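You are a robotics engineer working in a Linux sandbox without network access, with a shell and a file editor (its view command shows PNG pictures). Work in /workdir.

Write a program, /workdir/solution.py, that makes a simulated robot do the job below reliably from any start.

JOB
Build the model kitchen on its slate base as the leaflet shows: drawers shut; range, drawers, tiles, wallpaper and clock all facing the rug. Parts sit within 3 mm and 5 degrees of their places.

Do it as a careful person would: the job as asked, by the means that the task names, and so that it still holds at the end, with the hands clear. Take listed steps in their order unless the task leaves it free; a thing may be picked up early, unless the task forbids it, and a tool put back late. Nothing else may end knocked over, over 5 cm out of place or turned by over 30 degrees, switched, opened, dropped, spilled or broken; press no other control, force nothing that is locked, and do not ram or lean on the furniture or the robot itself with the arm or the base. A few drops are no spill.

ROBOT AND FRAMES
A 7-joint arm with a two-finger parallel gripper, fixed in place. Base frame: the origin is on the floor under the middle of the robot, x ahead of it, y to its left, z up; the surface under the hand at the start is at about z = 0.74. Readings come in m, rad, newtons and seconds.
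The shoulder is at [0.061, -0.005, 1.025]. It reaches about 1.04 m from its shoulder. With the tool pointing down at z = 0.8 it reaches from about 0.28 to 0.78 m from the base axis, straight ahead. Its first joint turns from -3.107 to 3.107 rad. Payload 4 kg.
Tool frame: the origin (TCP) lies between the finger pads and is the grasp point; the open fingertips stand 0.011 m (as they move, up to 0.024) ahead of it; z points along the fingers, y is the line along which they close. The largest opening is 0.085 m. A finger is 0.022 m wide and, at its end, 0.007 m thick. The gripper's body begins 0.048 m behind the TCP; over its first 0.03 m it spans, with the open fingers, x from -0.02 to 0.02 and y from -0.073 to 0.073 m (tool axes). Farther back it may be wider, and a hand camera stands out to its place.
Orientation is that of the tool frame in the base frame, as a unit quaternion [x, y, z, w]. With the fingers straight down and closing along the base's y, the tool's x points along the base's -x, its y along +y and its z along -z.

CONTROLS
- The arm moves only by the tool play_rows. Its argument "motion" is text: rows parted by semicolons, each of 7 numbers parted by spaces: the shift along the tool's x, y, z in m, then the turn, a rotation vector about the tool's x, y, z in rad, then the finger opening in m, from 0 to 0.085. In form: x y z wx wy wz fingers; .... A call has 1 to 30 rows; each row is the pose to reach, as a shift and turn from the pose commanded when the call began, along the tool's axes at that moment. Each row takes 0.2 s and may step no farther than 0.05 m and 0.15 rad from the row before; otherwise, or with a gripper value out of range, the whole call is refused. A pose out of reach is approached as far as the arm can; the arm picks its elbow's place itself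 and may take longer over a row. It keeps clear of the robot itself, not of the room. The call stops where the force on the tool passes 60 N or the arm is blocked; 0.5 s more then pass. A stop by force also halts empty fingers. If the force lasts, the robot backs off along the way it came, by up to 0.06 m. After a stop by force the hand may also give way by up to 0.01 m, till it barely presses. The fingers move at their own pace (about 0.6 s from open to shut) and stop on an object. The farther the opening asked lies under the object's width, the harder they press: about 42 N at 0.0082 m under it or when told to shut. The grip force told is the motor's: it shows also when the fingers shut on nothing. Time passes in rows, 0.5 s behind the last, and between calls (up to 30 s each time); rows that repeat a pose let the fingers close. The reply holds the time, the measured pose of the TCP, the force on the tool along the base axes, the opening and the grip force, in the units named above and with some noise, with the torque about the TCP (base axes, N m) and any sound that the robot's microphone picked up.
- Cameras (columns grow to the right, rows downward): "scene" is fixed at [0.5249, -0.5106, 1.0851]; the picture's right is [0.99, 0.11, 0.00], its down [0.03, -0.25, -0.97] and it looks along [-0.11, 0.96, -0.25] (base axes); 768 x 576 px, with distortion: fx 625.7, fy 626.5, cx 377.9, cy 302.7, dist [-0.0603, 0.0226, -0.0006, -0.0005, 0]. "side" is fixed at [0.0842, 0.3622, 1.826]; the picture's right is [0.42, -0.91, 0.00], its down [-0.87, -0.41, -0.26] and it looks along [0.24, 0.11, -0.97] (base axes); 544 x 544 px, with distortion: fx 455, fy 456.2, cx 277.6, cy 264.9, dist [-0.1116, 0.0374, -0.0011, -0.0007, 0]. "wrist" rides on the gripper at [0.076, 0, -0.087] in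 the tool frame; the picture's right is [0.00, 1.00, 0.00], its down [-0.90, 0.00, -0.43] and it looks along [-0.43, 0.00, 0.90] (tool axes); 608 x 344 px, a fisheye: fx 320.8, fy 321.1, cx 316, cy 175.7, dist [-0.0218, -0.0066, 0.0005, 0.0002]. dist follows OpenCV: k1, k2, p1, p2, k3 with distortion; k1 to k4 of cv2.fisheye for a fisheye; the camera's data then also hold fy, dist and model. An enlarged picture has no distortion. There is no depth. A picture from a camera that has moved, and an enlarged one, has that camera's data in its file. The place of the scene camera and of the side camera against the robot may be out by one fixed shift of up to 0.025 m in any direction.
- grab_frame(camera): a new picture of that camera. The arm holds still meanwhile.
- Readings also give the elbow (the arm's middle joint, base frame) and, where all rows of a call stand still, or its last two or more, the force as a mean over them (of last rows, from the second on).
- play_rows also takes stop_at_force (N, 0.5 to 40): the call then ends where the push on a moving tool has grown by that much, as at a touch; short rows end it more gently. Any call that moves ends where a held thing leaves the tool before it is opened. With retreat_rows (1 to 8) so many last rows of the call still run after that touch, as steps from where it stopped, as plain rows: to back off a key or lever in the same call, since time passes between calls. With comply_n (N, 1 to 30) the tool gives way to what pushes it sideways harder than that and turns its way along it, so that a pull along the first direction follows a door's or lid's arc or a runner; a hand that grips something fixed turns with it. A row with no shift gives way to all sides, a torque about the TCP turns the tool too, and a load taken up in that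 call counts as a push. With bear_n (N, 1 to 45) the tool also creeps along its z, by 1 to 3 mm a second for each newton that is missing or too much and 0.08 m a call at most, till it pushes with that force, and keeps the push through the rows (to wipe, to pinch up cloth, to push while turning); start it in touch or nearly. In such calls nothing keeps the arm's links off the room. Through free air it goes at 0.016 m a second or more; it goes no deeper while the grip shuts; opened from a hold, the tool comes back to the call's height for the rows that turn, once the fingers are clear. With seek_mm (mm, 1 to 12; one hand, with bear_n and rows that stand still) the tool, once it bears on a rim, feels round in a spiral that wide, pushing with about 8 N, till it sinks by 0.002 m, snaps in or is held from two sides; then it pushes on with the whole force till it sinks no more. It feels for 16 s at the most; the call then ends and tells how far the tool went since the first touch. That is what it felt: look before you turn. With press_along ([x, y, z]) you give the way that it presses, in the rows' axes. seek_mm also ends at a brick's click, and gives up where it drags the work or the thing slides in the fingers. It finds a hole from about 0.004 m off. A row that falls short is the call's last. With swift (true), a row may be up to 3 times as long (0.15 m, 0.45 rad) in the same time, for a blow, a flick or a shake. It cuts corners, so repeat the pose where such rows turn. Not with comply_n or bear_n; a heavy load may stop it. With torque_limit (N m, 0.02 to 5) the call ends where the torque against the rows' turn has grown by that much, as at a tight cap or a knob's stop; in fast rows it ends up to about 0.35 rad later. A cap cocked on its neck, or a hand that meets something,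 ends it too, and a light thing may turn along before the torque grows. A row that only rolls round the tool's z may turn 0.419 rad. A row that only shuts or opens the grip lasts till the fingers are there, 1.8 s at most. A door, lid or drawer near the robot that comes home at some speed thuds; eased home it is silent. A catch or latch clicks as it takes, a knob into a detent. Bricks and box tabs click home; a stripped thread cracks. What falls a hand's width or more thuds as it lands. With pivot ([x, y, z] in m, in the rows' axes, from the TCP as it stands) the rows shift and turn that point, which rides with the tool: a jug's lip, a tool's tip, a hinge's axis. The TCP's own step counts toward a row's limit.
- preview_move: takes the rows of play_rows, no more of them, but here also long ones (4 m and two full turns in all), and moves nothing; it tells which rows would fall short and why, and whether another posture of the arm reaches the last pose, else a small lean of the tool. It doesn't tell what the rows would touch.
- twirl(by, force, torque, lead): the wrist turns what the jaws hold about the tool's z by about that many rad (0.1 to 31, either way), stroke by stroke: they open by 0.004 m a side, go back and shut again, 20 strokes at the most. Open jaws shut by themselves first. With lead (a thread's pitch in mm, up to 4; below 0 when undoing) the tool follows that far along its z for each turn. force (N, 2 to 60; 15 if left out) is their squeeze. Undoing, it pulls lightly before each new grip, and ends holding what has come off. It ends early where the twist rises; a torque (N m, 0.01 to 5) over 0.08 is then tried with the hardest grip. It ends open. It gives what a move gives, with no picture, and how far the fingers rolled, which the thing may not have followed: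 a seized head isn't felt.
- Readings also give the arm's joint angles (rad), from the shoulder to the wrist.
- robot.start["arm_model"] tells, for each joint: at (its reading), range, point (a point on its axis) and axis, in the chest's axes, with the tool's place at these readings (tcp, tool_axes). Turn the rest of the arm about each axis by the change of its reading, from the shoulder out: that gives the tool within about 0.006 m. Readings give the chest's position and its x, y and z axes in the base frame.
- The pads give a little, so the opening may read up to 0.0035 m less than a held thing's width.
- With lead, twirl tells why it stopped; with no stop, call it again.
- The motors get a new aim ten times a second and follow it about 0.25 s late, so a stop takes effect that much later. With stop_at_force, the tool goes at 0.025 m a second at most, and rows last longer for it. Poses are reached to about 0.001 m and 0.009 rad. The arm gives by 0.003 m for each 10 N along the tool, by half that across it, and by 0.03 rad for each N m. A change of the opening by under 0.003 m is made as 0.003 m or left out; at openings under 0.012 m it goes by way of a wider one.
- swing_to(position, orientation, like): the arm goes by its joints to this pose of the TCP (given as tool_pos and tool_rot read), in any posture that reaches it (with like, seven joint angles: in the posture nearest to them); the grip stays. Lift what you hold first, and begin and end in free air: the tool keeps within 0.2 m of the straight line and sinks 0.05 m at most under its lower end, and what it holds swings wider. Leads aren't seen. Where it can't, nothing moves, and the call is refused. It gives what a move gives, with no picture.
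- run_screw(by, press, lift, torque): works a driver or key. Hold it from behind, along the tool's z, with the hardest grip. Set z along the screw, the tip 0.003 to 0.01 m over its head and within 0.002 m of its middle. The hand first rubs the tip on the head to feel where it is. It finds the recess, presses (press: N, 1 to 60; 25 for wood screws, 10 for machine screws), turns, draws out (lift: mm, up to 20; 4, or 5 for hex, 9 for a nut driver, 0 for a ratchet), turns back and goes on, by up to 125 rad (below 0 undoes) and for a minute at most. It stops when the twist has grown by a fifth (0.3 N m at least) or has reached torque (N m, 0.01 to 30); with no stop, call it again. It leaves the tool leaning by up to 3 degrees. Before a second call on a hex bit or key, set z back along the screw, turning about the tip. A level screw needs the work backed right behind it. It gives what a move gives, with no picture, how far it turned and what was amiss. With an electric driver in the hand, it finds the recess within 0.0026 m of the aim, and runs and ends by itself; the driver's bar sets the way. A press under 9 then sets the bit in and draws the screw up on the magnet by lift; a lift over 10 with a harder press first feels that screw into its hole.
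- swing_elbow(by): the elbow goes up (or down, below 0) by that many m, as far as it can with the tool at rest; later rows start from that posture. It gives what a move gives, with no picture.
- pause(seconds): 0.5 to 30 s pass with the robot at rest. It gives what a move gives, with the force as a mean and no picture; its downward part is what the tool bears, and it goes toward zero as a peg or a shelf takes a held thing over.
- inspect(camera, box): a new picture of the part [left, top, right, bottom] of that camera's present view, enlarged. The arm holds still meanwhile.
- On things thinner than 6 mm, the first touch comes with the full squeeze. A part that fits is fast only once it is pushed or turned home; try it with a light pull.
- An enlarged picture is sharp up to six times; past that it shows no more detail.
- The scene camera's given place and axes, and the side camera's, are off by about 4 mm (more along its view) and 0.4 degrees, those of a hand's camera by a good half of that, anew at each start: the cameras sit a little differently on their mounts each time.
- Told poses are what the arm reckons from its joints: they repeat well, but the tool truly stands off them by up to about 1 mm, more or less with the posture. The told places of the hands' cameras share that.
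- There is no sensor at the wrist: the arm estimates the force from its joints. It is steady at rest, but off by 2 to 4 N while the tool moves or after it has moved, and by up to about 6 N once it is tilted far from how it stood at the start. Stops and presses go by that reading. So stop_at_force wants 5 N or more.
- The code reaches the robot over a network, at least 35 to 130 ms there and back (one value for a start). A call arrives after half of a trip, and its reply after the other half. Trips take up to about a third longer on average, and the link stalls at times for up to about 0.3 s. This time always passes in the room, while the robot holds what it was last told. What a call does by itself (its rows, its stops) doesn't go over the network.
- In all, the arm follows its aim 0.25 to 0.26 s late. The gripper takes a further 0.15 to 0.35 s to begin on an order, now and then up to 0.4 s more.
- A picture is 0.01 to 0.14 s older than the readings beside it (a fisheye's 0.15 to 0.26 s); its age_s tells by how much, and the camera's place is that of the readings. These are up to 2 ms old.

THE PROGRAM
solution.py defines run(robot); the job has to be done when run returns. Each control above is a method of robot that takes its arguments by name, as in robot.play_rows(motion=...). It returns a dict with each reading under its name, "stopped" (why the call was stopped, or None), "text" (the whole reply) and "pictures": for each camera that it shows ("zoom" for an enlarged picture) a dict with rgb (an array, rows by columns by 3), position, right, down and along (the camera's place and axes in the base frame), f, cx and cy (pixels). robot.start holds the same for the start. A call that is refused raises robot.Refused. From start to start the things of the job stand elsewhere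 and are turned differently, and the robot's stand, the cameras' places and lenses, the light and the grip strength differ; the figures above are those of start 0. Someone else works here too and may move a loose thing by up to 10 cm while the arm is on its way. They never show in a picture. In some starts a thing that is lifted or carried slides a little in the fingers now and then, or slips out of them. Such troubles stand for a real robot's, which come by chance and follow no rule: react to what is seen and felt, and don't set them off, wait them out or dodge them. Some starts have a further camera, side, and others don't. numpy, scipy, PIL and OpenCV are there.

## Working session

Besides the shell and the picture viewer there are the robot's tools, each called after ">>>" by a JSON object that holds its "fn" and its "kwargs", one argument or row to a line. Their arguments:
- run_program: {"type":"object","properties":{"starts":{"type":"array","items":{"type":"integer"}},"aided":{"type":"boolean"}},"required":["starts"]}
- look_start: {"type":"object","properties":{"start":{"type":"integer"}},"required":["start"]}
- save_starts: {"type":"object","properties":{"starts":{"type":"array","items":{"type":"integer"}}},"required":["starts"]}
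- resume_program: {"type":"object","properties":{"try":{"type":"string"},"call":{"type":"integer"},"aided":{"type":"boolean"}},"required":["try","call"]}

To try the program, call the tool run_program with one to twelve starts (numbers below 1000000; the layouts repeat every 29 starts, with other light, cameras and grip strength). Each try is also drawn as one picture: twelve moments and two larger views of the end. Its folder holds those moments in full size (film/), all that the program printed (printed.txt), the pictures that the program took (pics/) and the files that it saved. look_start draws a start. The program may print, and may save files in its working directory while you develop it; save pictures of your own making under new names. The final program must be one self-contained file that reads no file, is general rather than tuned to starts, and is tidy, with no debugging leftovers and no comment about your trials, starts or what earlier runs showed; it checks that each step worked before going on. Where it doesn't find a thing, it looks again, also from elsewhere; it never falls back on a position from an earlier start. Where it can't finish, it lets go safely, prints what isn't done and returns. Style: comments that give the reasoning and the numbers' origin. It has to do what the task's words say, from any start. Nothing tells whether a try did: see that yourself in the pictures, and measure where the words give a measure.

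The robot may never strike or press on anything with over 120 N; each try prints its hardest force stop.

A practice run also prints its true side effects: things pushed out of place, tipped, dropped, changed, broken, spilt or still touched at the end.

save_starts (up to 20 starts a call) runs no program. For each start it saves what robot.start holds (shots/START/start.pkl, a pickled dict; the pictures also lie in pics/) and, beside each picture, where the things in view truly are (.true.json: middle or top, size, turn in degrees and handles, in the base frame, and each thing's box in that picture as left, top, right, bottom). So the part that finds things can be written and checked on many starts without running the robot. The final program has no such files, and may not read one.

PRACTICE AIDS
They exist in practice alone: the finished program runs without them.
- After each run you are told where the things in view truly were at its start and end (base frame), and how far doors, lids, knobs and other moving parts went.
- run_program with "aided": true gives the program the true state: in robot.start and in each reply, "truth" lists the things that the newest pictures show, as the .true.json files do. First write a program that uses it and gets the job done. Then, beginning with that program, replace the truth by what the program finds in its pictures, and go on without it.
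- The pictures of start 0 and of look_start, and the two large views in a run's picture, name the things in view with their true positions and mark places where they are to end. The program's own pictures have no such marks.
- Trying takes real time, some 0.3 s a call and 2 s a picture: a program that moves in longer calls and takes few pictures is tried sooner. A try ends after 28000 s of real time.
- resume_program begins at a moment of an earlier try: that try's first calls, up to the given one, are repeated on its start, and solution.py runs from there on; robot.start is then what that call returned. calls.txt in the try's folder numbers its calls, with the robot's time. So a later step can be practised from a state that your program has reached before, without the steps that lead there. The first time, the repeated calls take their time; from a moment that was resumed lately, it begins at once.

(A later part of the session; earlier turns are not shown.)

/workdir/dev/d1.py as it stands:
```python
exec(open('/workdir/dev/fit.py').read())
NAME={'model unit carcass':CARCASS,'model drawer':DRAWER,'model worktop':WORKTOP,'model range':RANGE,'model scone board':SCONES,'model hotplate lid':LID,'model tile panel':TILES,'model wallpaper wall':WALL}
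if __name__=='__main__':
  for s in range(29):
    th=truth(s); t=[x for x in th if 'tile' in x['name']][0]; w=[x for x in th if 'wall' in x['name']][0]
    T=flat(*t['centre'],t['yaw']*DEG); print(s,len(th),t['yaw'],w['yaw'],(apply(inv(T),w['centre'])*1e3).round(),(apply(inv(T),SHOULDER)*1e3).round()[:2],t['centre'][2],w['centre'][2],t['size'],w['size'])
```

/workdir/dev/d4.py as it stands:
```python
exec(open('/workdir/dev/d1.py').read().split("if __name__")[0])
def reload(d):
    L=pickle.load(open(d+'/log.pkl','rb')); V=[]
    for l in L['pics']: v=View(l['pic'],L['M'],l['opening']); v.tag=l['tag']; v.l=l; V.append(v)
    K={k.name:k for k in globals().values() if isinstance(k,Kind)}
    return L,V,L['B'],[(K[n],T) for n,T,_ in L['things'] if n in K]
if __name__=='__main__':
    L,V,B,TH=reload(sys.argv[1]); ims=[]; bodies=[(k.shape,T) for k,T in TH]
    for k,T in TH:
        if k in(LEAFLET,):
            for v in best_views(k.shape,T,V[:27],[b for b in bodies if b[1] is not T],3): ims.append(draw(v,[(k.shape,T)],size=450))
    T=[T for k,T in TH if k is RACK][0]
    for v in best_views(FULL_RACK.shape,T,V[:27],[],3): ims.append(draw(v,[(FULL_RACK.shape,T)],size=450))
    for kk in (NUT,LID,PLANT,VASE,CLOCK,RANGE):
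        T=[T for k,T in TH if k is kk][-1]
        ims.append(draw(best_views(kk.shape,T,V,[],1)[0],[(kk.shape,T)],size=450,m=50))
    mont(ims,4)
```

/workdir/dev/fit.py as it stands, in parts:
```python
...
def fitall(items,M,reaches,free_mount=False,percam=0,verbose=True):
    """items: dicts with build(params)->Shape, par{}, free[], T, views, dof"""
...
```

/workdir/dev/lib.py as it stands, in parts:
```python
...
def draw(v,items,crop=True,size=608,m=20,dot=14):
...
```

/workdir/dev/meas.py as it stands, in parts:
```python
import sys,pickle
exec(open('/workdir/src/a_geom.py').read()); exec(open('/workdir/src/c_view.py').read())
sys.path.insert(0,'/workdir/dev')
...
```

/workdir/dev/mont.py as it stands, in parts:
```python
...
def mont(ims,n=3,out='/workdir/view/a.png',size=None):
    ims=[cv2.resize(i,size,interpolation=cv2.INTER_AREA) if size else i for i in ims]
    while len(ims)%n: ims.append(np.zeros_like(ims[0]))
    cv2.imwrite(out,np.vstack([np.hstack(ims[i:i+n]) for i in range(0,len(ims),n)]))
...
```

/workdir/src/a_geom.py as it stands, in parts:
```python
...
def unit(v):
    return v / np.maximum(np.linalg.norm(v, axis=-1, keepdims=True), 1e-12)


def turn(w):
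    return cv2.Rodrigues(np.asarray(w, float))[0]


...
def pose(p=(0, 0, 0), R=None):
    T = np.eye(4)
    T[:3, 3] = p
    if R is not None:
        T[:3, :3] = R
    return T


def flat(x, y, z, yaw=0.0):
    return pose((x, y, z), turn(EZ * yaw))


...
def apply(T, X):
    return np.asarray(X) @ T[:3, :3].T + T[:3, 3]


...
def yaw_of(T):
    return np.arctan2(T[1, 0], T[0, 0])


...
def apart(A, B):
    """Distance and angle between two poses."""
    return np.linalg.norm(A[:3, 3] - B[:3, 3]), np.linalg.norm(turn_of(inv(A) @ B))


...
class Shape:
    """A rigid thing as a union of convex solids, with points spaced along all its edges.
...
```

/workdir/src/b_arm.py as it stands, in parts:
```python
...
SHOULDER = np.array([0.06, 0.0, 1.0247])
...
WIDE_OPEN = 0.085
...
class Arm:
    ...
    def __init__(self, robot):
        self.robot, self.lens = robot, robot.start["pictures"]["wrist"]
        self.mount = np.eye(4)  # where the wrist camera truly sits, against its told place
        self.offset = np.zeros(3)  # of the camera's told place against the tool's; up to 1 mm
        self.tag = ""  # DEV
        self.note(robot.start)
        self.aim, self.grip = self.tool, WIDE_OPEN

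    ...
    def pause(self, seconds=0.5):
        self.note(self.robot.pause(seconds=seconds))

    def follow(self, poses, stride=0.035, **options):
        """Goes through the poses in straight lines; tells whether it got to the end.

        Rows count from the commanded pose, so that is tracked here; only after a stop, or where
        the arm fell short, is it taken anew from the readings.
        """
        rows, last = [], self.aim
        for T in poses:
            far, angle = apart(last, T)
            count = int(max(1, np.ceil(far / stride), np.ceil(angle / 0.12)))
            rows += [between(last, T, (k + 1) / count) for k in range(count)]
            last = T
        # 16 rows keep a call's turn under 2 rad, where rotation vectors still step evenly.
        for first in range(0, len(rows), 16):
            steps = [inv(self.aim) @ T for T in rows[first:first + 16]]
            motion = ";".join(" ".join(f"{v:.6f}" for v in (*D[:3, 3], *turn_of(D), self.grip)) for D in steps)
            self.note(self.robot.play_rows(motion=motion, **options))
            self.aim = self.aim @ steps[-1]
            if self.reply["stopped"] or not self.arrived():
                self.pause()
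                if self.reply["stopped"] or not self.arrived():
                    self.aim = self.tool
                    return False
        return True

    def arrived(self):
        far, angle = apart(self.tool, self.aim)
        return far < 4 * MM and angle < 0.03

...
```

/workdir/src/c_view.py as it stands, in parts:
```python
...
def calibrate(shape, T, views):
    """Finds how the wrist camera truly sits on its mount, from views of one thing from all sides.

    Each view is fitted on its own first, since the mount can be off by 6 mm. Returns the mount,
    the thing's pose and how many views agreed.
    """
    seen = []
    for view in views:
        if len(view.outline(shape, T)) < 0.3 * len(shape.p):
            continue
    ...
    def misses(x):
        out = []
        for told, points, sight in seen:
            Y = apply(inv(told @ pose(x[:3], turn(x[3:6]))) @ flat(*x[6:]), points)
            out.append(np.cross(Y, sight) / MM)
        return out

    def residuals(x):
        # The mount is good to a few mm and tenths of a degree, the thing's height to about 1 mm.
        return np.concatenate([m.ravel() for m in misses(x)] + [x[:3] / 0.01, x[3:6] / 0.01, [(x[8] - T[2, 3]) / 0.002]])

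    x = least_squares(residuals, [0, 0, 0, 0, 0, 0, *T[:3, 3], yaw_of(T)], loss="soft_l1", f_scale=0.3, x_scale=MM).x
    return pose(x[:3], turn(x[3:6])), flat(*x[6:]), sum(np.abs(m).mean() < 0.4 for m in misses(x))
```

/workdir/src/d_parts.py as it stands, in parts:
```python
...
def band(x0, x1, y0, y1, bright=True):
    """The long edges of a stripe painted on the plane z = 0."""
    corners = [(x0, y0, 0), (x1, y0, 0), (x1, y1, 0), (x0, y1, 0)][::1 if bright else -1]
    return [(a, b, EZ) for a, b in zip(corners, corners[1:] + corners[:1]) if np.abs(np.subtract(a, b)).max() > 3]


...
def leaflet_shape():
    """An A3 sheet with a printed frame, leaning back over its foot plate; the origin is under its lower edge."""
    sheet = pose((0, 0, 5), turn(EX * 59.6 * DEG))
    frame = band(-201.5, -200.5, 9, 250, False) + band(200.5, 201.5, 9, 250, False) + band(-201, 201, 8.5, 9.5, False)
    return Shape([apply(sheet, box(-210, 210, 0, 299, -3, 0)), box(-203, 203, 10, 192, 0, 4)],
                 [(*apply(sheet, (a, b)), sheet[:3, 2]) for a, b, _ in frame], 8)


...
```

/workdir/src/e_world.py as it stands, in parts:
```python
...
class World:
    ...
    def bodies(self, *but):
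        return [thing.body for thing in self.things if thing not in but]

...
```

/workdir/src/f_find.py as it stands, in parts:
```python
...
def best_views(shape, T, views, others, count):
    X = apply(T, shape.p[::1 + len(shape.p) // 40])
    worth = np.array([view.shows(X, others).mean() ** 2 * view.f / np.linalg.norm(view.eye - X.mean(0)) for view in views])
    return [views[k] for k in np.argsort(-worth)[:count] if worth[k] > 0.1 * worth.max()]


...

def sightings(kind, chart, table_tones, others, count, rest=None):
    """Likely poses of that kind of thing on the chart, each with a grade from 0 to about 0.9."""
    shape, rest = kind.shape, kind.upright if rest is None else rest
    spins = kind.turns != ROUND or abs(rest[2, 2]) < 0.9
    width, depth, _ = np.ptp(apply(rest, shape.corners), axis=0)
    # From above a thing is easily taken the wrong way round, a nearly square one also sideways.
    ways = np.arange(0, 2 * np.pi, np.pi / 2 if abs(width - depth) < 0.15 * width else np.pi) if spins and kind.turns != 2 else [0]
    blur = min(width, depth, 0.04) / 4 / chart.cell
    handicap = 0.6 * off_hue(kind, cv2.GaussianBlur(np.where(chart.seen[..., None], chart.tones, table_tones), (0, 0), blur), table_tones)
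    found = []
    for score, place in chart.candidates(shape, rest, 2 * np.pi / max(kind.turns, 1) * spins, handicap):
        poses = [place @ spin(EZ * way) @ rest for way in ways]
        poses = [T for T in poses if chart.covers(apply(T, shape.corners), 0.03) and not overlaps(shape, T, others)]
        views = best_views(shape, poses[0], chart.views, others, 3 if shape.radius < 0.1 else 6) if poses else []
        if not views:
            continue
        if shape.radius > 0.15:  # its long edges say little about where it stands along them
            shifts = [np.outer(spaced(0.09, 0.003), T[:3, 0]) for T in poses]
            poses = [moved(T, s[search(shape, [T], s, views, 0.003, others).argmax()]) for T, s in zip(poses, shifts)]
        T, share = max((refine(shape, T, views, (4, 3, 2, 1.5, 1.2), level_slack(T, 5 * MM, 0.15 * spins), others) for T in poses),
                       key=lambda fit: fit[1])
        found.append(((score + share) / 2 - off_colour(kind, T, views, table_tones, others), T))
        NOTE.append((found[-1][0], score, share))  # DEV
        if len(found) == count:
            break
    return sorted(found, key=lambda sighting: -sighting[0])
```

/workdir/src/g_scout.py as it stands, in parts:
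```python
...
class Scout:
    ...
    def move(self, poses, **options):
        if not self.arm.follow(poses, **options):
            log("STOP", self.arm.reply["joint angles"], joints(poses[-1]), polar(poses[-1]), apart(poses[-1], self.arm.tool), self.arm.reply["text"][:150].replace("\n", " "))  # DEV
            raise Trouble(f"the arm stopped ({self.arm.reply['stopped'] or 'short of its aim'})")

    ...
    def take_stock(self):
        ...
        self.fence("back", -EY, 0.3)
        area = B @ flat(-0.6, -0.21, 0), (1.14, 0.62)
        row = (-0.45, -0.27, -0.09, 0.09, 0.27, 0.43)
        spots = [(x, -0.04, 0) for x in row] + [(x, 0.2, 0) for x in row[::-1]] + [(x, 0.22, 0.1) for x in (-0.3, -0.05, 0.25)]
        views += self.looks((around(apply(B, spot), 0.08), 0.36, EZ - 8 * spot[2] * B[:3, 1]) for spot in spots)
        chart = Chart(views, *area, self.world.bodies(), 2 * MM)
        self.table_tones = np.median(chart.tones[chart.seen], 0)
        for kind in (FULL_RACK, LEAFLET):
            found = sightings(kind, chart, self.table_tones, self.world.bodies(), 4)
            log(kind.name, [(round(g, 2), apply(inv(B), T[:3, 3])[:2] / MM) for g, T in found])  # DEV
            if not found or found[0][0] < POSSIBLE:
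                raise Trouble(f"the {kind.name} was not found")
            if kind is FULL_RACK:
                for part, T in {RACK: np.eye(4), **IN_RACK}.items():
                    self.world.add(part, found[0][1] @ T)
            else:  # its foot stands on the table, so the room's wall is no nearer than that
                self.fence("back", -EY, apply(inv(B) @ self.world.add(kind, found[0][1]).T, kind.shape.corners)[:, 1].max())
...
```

```bash
cd /workdir; for d in runs/017*; do echo $d; sed 's/np.float64//g' $d/log.txt | grep -E "calib|rack|leaflet|STOP|skip|COMP|missing|Error|> (hot|nut|vase|plant|clock|hinge)|0\.[34].? \[" | cut -c1-260; done
```

```text
runs/017_start0
[49] calibrated 6 [ 3.27  1.64 -5.02] [-0.07  0.3  -0.15] [395.64 439.09 760.71] -44.89877131481967
[107] full rack [((0.6), array([-272.95,  181.52])), ((0.38), array([-255.9 ,  225.79])), ((0.32), array([ -3.11, 142.29])), ((0.32), array([26.44, 95.  ]))]
[107] leaflet [((0.57), array([117.34, 203.41])), ((0.37), array([-344.49, -188.46])), ((0.37), array([-353.88, -188.46])), ((0.27), array([103.47,  83.58]))]
[149] calibrated 17 [ 4.03  1.94 -5.87] [-0.09  0.17 -0.09] [395.66 439.07 761.62] -45.005875856066545
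[194] hinge 0.51 -> hinge 0.51 [-540.57   93.52]
[194] hinge 0.47 -> hinge 0.47 [-476.35   94.52]
[194] vase 0.73 -> vase 0.73 [382.35 241.65]
[210] plant 0.61 -> plant 0.65 [325.14  47.98]
[218] clock 0.57 -> clock 0.69 [263.6  -96.13]
[223] STOP [0.593, 0.707, -0.469, 1.573, 0.052, 0.784, 1.257] [ 1.23  0.83  0.    1.32 -0.5   1.04  1.53] [ 1.45  0.59  0.86  0.41 -0.11  1.04] ((0.24026146711472937), (0.34971796975581565)) time_s: 223.3 tool_pos: [0.338, 0.4666, 0.8695] tool_rot: [0.434, 0.8
[223] look skipped: the arm stopped (short of its aim)
[227] hotplate lid 0.77 -> hotplate lid 0.85 [-353.99 -102.38]
[236] hotplate lid 0.72 -> hotplate lid 0.79 [-418.78 -121.  ]
[236] nut 0.54 -> nut 0.54 [-477.86  -70.03]
[236] nut 0.51 -> nut 0.51 [-478.35  -10.05]
[236] nut 0.48 -> nut 0.48 [-540.56   -9.72]
[236] COMPARE []
[236] missing ['nut']
runs/017_start12
[48] calibrated 6 [-1.19  2.72 -0.07] [-0.03  0.06 -0.19] [397.66 368.08 761.83] -45.04429151696229
[111] full rack [((0.66), array([-287.83,  128.31])), ((0.42), array([-292.98,  170.99])), ((0.37), array([-555.17,   63.26])), ((0.34), array([-555.28,   49.11]))]
[111] leaflet [((0.39), array([-297.96,  402.97])), ((0.38), array([-297.72,  402.97])), ((0.38), array([-297.69,  402.98])), ((0.38), array([-376.44,  404.35]))]
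[153] calibrated 17 [-1.34  1.84  1.  ] [-0.08  0.09 -0.17] [397.64 368.01 760.59] -45.058238618286914
[170] mantel 0.39 -> mantel 0.38 [216.31 218.23]
[188] mantel 0.35 -> hinge 0.52 [-539.78   86.51]
[188] hinge 0.51 -> hinge 0.51 [-476.6    93.78]
[188] vase 0.70 -> vase 0.70 [ 205.27 -138.23]
[210] plant 0.57 -> plant 0.66 [290.16  56.36]
[217] STOP [-0.499, 0.667, -0.529, 1.792, -0.232, 0.654, 0.974] [-0.15  0.6   0.    1.79 -0.68  0.79  1.37] [ 0.13  0.49  0.87  0.42 -0.2   0.58] ((0.0030023644106511797), (0.003449746243903625)) time_s: 216.8 tool_pos: [0.5465, 0.0679, 0.8655] tool_rot: [0.91
[217] look skipped: the arm stopped (short of its aim)
[220] clock 0.52 -> clock 0.46 [301.4  -42.61]
[235] hotplate lid 0.77 -> hotplate lid 0.77 [-410.04  -47.61]
[243] hotplate lid 0.62 -> hotplate lid 0.78 [-322.77 -136.52]
[243] nut 0.57 -> nut 0.57 [-478.27  -70.41]
[243] nut 0.55 -> nut 0.55 [-540.56  -10.17]
[243] nut 0.52 -> nut 0.52 [-539.7   -70.65]
[243] nut 0.49 -> nut 0.49 [-474.17   -8.77]
[360] mantel 0.38 -> mantel 0.45 [216.39 217.88]
[380] clock 0.54 -> clock 0.64 [296.62 -42.18]
[380] COMPARE []
[380] missing []
runs/017_start16
[48] calibrated 6 [ 0.23 -1.39  0.08] [ 0.15 -0.07  0.09] [361.53 473.25 761.64] -44.989312745643105
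[110] full rack [((0.63), array([-305.04,  135.3 ])), ((0.41), array([-308.08,  177.67])), ((0.34), array([ 94.89, 190.35])), ((0.33), array([61.69, 95.2 ]))]
[110] leaflet [((0.57), array([108.53, 206.91])), ((0.42), array([-371.57,  404.34])), ((0.37), array([-308.47,  401.05])), ((0.36), array([-351.64, -187.47]))]
[154] calibrated 18 [-0.25 -1.24 -0.05] [0.17 0.01 0.09] [361.56 473.35 761.78] -44.958284138195076
[209] hinge 0.52 -> hinge 0.52 [-540.     93.78]
[209] hinge 0.50 -> hinge 0.50 [-476.27   97.06]
[221] vase 0.49 -> vase 0.69 [408.22 -34.45]
[221] plant 0.75 -> plant 0.75 [320.61  30.55]
[231] STOP [0.696, 0.522, 0.295, 1.398, 0.063, 1.1, 0.431] [0.51 0.53 0.   1.33 0.23 1.16 0.32] [ 0.39  0.56  1.   -0.19 -0.15  0.51] ((0.014190859417887326), (0.005055461888586837)) time_s: 231.0 tool_pos: [0.5639, 0.2135, 0.9863] tool_rot: [0.893, 0.434, 0.0
[231] look skipped: the arm stopped (short of its aim)
[231] clock 0.57 -> clock 0.66 [393.99  94.23]
[240] STOP [1.436, 0.792, -0.169, 1.333, -0.161, 0.806, 0.241] [ 1.53  0.79  0.    1.33 -0.32  0.82  0.35] [ 1.64  0.64  0.86  0.21 -0.24  0.04] ((0.0042942326646928835), (0.00679932651778981)) time_s: 240.0 tool_pos: [0.0137, 0.6329, 0.8658] tool_rot: [0.657,
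[240] look skipped: the arm stopped (short of its aim)
[246] hotplate lid 0.72 -> hotplate lid 0.82 [-408.72 -121.31]
[251] hotplate lid 0.67 -> hotplate lid 0.76 [-364.34   14.77]
[251] nut 0.60 -> nut 0.60 [-540.19  -10.65]
[251] nut 0.55 -> nut 0.55 [-477.98  -70.29]
[251] nut 0.54 -> nut 0.54 [-477.77  -10.19]
[251] nut 0.52 -> nut 0.52 [-539.99  -70.27]
[251] COMPARE []
[251] missing []
runs/017_start5
[46] calibrated 6 [-2.76  0.49  0.28] [-0.01  0.15 -0.12] [396.21 369.34 761.61] -44.90191345297082
[110] full rack [((0.6), array([-227.31,  131.65])), ((0.36), array([-220.81,  174.58])), ((0.34), array([-4.87, 99.22])), ((0.28), array([ -1.86, 150.92]))]
[110] leaflet [((0.51), array([100.28, 201.69])), ((0.48), array([100.51, 201.76])), ((0.34), array([-316.15,  405.6 ])), ((0.32), array([-379.35,  409.87]))]
[153] calibrated 17 [-1.23 -0.09  1.24] [-0.01 -0.04 -0.13] [396.22 369.2  760.04] -44.94020608254308
[198] STOP [0.216, 0.613, -0.894, 1.887, 0.01, 0.71, 0.771] [ 0.83  0.43  0.    1.91 -0.64  0.86  1.37] [ 1.15  0.44  0.91  0.43 -0.19  0.61] ((0.000994828431294325), (0.006516776037850848)) time_s: 197.5 tool_pos: [0.2396, 0.4013, 0.9126] tool_rot: [0.619, 0.
[198] look skipped: the arm stopped (short of its aim)
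[281] vase 0.60 -> vase 0.80 [200.52 145.14]
[281] plant 0.68 -> plant 0.68 [382.81 192.48]
[290] clock 0.51 -> clock 0.61 [300.92 -37.72]
[305] hotplate lid 0.51 -> nut 0.67 [-478.71  -10.32]
[312] hotplate lid 0.50 -> nut 0.58 [-535.49   -5.68]
[318] hotplate lid 0.47 -> nut 0.66 [-541.33  -70.31]
[328] hotplate lid 0.45 -> hotplate lid 0.68 [-153.23 -163.48]
[337] hotplate lid 0.43 -> nut 0.63 [-478.98  -70.48]
[344] hotplate lid 0.41 -> hotplate lid 0.66 [-333.63 -121.77]
[344] COMPARE []
[344] missing ['hinge']
```

```bash
cd /workdir; cat > dev/m6.py <<'E'
exec(open('/workdir/dev/d4.py').read().split("\nif __name__")[0])
def leaflet(w,z0,y1,z1,fw,f0):
    L=np.hypot(y1,z1-z0); sheet=pose((0,0,z0),turn(EX*np.arctan2(z1-z0,y1)))
    frame=band(-fw-.5,-fw+.5,f0,250,False)+band(fw-.5,fw+.5,f0,250,False)+band(-fw,fw,f0-.5,f0+.5,False)
    return Shape([apply(sheet,box(-w/2,w/2,0,L,-.5,0))],[(*apply(sheet,(a,b)),sheet[:3,2]) for a,b,_ in frame],8)
for d in ('runs/017_start0','runs/017_start16'):
    L,V,B,TH=reload(d); T=[T for k,T in TH if k is LEAFLET][0]
    it=dict(build=leaflet,par=dict(w=420,z0=5,y1=151,z1=263,fw=201,f0=9),free='w z0 y1 z1 fw f0'.split(),T=T,views=best_views(LEAFLET.shape,T,V,[],9),dof=[0,1,5])
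    fitall([it],L['M'],[5,4,3,2,2,1.5,1.5],percam=2)
mont([draw(v,[(it['shape'],it['T'])],size=450) for v in it['views'][:8]],4)
E
python3 dev/m6.py 2>&1 | tail -4
python3 - <<'E'
s=open('src/b_arm.py').read()
a=s.index('''            if self.reply["stopped"] or not self.arrived():
                self.pause()'''); b=s.index('        return True\n\n    def arrived')
s=s[:a]+'''            self.stop = self.reply["stopped"]
            if self.stop or not self.arrived():
                log("  short", self.stop, apart(self.tool, self.aim), len(steps), first, len(rows), self.reply["text"][-330:].replace("\\n", " ") if not options else "")  # DEV
                self.pause()
                if self.stop or not self.arrived():
                    self.aim, self.stop = self.tool, self.stop or "short of its aim"
                    return False
'''+s[b:]
s=s.replace("self.aim, self.grip = self.tool, WIDE_OPEN","self.aim, self.grip, self.stop = self.tool, WIDE_OPEN, None")
open('src/b_arm.py','w').write(s)
s=open('src/g_scout.py').read()
s=s.replace("""{self.arm.reply['stopped'] or 'short of its aim'}""","{self.arm.stop}").replace(', self.arm.reply["text"][:150].replace("\\n", " "))',')')
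s=s.replace("found = sightings(kind, chart, self.table_tones, self.world.bodies(), 4)","found = sightings(kind, chart, self.table_tones, self.world.bodies(), 6, facing=SHOULDER)")
open('src/g_scout.py','w').write(s)
s=open('src/f_find.py').read()
s=s.replace("count, rest=None):","count, rest=None, facing=None):")
s=s.replace('''        views = best_views(shape, poses[0]''','''        poses = [T for T in poses if facing is None or unit(facing - T[:3, 3]) @ T[:3, 1] < -0.2]
        views = best_views(shape, poses[0]''')
open('src/f_find.py','w').write(s)
s=open('src/c_view.py').read()
s=s.replace("flat(*x[6:]), points)","flat(*x[6:8], T[2, 3], x[8]), points)").replace('''        # The mount is good to a few mm and tenths of a degree, the thing's height to about 1 mm.
''','''        # The mount is good to a few mm and tenths of a degree.
''').replace(", [(x[8] - T[2, 3]) / 0.002]])","])").replace("*T[:3, 3], yaw_of(T)], loss","*T[:2, 3], yaw_of(T)], loss").replace("turn(x[3:6])), flat(*x[6:]), sum","turn(x[3:6])), flat(*x[6:8], T[2, 3], x[8]), sum")
s=s.replace("from views of one thing from all sides.","from views of a thing of known height.")
open('src/c_view.py','w').write(s)
E
```

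```text
rms 0.23831624012885377 inl 0.8323084001308241 mount [ 4.03  1.94 -5.87] [-0.09  0.17 -0.09]
leaflet [622.56 499.97 740.  ] -47.23 {'w': 420.31, 'z0': 5.06, 'y1': 150.2, 'z1': 265.04, 'fw': 200.86, 'f0': 7.3}
rms 0.24037572106134628 inl 0.8117715595729286 mount [-0.25 -1.24 -0.05] [0.17 0.01 0.09]
leaflet [584.7  542.95 740.  ] -42.95 {'w': 420.48, 'z0': 4.82, 'y1': 150.42, 'z1': 264.56, 'fw': 200.96, 'f0': 7.23}
```

>>> {"fn": "run_program", "kwargs": {
  "starts": [12]
}}

```text
start 12: the program ran to its end; ended at 233 s after 137 calls; force stops 0; side effects: none; picture: runs/018_start12/film.png
truly, at the start (base frame, m): model range middle [0.254, 0.575, 0.778], turned -51.0 degrees; model hotplate lid middle [0.072, 0.5, 0.746], turned 162.0 degrees; model hotplate lid middle [0.073, 0.624, 0.746], turned -110.0 degrees; model scone board middle [0.516, 0.096, 0.749], turned -21.0 degrees; model unit carcass middle [0.179, 0.543, 0.776], turned -43.0 degrees; model worktop middle [0.148, 0.466, 0.744], turned 20.0 degrees; model drawer middle [0.378, 0.193, 0.749], turned 30.0 degrees; model drawer middle [0.682, 0.108, 0.749], turned -173.0 degrees; model drawer middle [0.837, 0.251, 0.749], turned 102.0 degrees; model unit carcass middle [0.241, 0.485, 0.776], turned -43.0 degrees; model worktop middle [0.206, 0.356, 0.744], turned -15.0 degrees; model drawer middle [0.598, 0.295, 0.749], turned 76.0 degrees; model drawer middle [0.539, 0.176, 0.749], turned -76.0 degrees; model drawer middle [0.567, 0.015, 0.749], turned -162.0 degrees; model tile panel middle [0.284, 0.663, 0.81], turned -38.0 degrees; model wallpaper wall middle [0.312, 0.698, 0.843], turned -38.0 degrees
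truly, at the end (base frame, m): model range middle [0.254, 0.575, 0.778], turned -51.0 degrees; model hotplate lid middle [0.072, 0.5, 0.746], turned 162.0 degrees; model hotplate lid middle [0.073, 0.624, 0.746], turned -110.0 degrees; model scone board middle [0.516, 0.096, 0.749], turned -21.0 degrees; model unit carcass middle [0.179, 0.543, 0.776], turned -43.0 degrees; model worktop middle [0.148, 0.466, 0.744], turned 20.0 degrees; model drawer middle [0.378, 0.193, 0.749], turned 30.0 degrees; model drawer middle [0.682, 0.108, 0.749], turned -173.0 degrees; model drawer middle [0.837, 0.251, 0.749], turned 102.0 degrees; model unit carcass middle [0.241, 0.485, 0.776], turned -43.0 degrees; model worktop middle [0.206, 0.356, 0.744], turned -15.0 degrees; model drawer middle [0.598, 0.295, 0.749], turned 76.0 degrees; model drawer middle [0.539, 0.176, 0.749], turned -76.0 degrees; model drawer middle [0.567, 0.015, 0.749], turned -162.0 degrees; model tile panel middle [0.284, 0.663, 0.81], turned -38.0 degrees; model wallpaper wall middle [0.312, 0.698, 0.843], turned -38.0 degrees
```

```bash
cd /workdir; sed -i 's/turn(EX \* 59.6 \* DEG)/turn(EX * 60 * DEG)/; s/box(-210, 210, 0, 299, -3, 0)/box(-210, 210, 0, 300, -3, 0)/; s/200.5, 9, 250/200.5, 7, 250/; s/201.5, 9, 250/201.5, 7, 250/; s/201, 8.5, 9.5, False/201, 6.8, 7.8, False/' src/d_parts.py; sed 's/np.float64//g' runs/018_start12/log.txt | grep -E "calib|rack|leaflet|STOP|short|skip|COMP|missing|Error|mantel" | cut -c1-560
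```

```text
[47] calibrated 6 [-1.31  2.81  0.41] [ 0.02  0.08 -0.16] [397.58 368.13 761.5 ] -45.06551545482331
[112] full rack [((0.64), array([-287.55,  128.3 ])), ((0.33), array([-315.38,  168.76])), ((0.26), array([219.51, 213.95])), ((0.24), array([-451.45,   92.97])), ((0.16), array([-554.87,   52.43])), ((0.16), array([-554.91,   35.29]))]
[112] leaflet [((0.57), array([117.86, 204.46])), ((0.36), array([-339.48, -188.  ])), ((0.36), array([-349.34, -188.01])), ((0.35), array([ 16.8, 201.2])), ((0.34), array([ 10.04, 200.98])), ((0.28), array([87.69, 77.83]))]
[152] calibrated 17 [-1.1   2.31  0.31] [-0.06  0.05 -0.2 ] [397.56 368.   761.5 ] -45.03037318114886
[182] mantel 0.76 -> mantel 0.76 [-219.47  289.13]
[218]   short None ((0.01147638098826487), (0.004889139577595273)) 16 0 28 ] ft_torque: [-0.06, 0.09, -0.02] opening: 0.0853 grasp_force: 0.1 joint angles: [0.552, 0.667, -0.353, 1.628, -0.04, 0.675, 1.133] elbow: [0.283, 0.1309, 1.357] joints allow a turn about the tool's z of: [5.061, -2.793] chest position: [-0.0001, 0.0, 1.0249] chest axes: [[1.0, 0.0001, 0.0], [-0.0001, 1.0, 0.0], [0.0, 0.0, 1.0]]
[220] STOP [0.552, 0.667, -0.353, 1.63, -0.04, 0.674, 1.133] [ 1.24  0.85  0.    1.28 -0.5   1.05  1.51] [ 1.45  0.6   0.86  0.41 -0.11  1.04] ((0.3102594900129449), (0.6378931232937067))
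[220] look skipped: the arm stopped (short of its aim)
[232] COMPARE []
[232] missing []
```

```bash
cd /workdir; grep -E " 21[0-9]\.| 220\." runs/018_start12/calls.txt; cp solution.py dev/sol_stock.py; cat > solution.py <<'E'
def run(robot):
    open('log.txt','w').write(robot.start['text'])
E
ls runs/018_start12
```

```text
121 210.4 s pause
122 210.4 s inspect
123 212.9 s play_rows
124 214.0 s pause
125 214.1 s inspect
126 218.4 s play_rows
127 219.5 s pause
calls.txt
film
film.png
log.pkl
log.txt
pics
printed.txt
solution.py
```

>>> {"fn": "resume_program", "kwargs": {
  "try": "018_start12",
  "call": 126
}}

```text
start 12: the program ran to its end; ended at 218 s after 0 calls; force stops 0; side effects: none; picture: runs/019_start12/film.png
truly, at the start (base frame, m): model range middle [0.254, 0.575, 0.778], turned -51.0 degrees; model hotplate lid middle [0.072, 0.5, 0.746], turned 162.0 degrees; model hotplate lid middle [0.073, 0.624, 0.746], turned -110.0 degrees; model scone board middle [0.516, 0.096, 0.749], turned -21.0 degrees; model unit carcass middle [0.179, 0.543, 0.776], turned -43.0 degrees; model worktop middle [0.148, 0.466, 0.744], turned 20.0 degrees; model drawer middle [0.378, 0.193, 0.749], turned 30.0 degrees; model drawer middle [0.682, 0.108, 0.749], turned -173.0 degrees; model drawer middle [0.837, 0.251, 0.749], turned 102.0 degrees; model unit carcass middle [0.241, 0.485, 0.776], turned -43.0 degrees; model worktop middle [0.206, 0.356, 0.744], turned -15.0 degrees; model drawer middle [0.598, 0.295, 0.749], turned 76.0 degrees; model drawer middle [0.539, 0.176, 0.749], turned -76.0 degrees; model drawer middle [0.567, 0.015, 0.749], turned -162.0 degrees; model tile panel middle [0.284, 0.663, 0.81], turned -38.0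 degrees; model wallpaper wall middle [0.312, 0.698, 0.843], turned -38.0 degrees
truly, at the end (base frame, m): model range middle [0.254, 0.575, 0.778], turned -51.0 degrees; model hotplate lid middle [0.072, 0.5, 0.746], turned 162.0 degrees; model hotplate lid middle [0.073, 0.624, 0.746], turned -110.0 degrees; model scone board middle [0.516, 0.096, 0.749], turned -21.0 degrees; model unit carcass middle [0.179, 0.543, 0.776], turned -43.0 degrees; model worktop middle [0.148, 0.466, 0.744], turned 20.0 degrees; model drawer middle [0.378, 0.193, 0.749], turned 30.0 degrees; model drawer middle [0.682, 0.108, 0.749], turned -173.0 degrees; model drawer middle [0.837, 0.251, 0.749], turned 102.0 degrees; model unit carcass middle [0.241, 0.485, 0.776], turned -43.0 degrees; model worktop middle [0.206, 0.356, 0.744], turned -15.0 degrees; model drawer middle [0.598, 0.295, 0.749], turned 76.0 degrees; model drawer middle [0.539, 0.176, 0.749], turned -76.0 degrees; model drawer middle [0.567, 0.015, 0.749], turned -162.0 degrees; model tile panel middle [0.284, 0.663, 0.81], turned -38.0 degrees; model wallpaper wall middle [0.312, 0.698, 0.843], turned -38.0 degrees
```

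```bash
cd /workdir; head -c 700 runs/019_start12/log.txt; cp dev/sol_stock.py solution.py
```

```text
time_s: 218.4
tool_pos: [0.3967, 0.4377, 0.8673]
tool_rot: [0.568, 0.808, 0.116, -0.105]
wrist_force: [0.7, 0.4, -1.0]
ft_torque: [-0.06, 0.09, -0.02]
opening: 0.0853
grasp_force: 0.0
joint angles: [0.552, 0.667, -0.353, 1.628, -0.04, 0.675, 1.133]
elbow: [0.283, 0.1309, 1.3569]
joints allow a turn about the tool's z of: [5.061, -2.793]
chest position: [-0.0001, 0.0, 1.0249]
chest axes: [[1.0, 0.0001, 0.0], [-0.0001, 1.0, 0.0], [0.0, 0.0, 1.0]]
```

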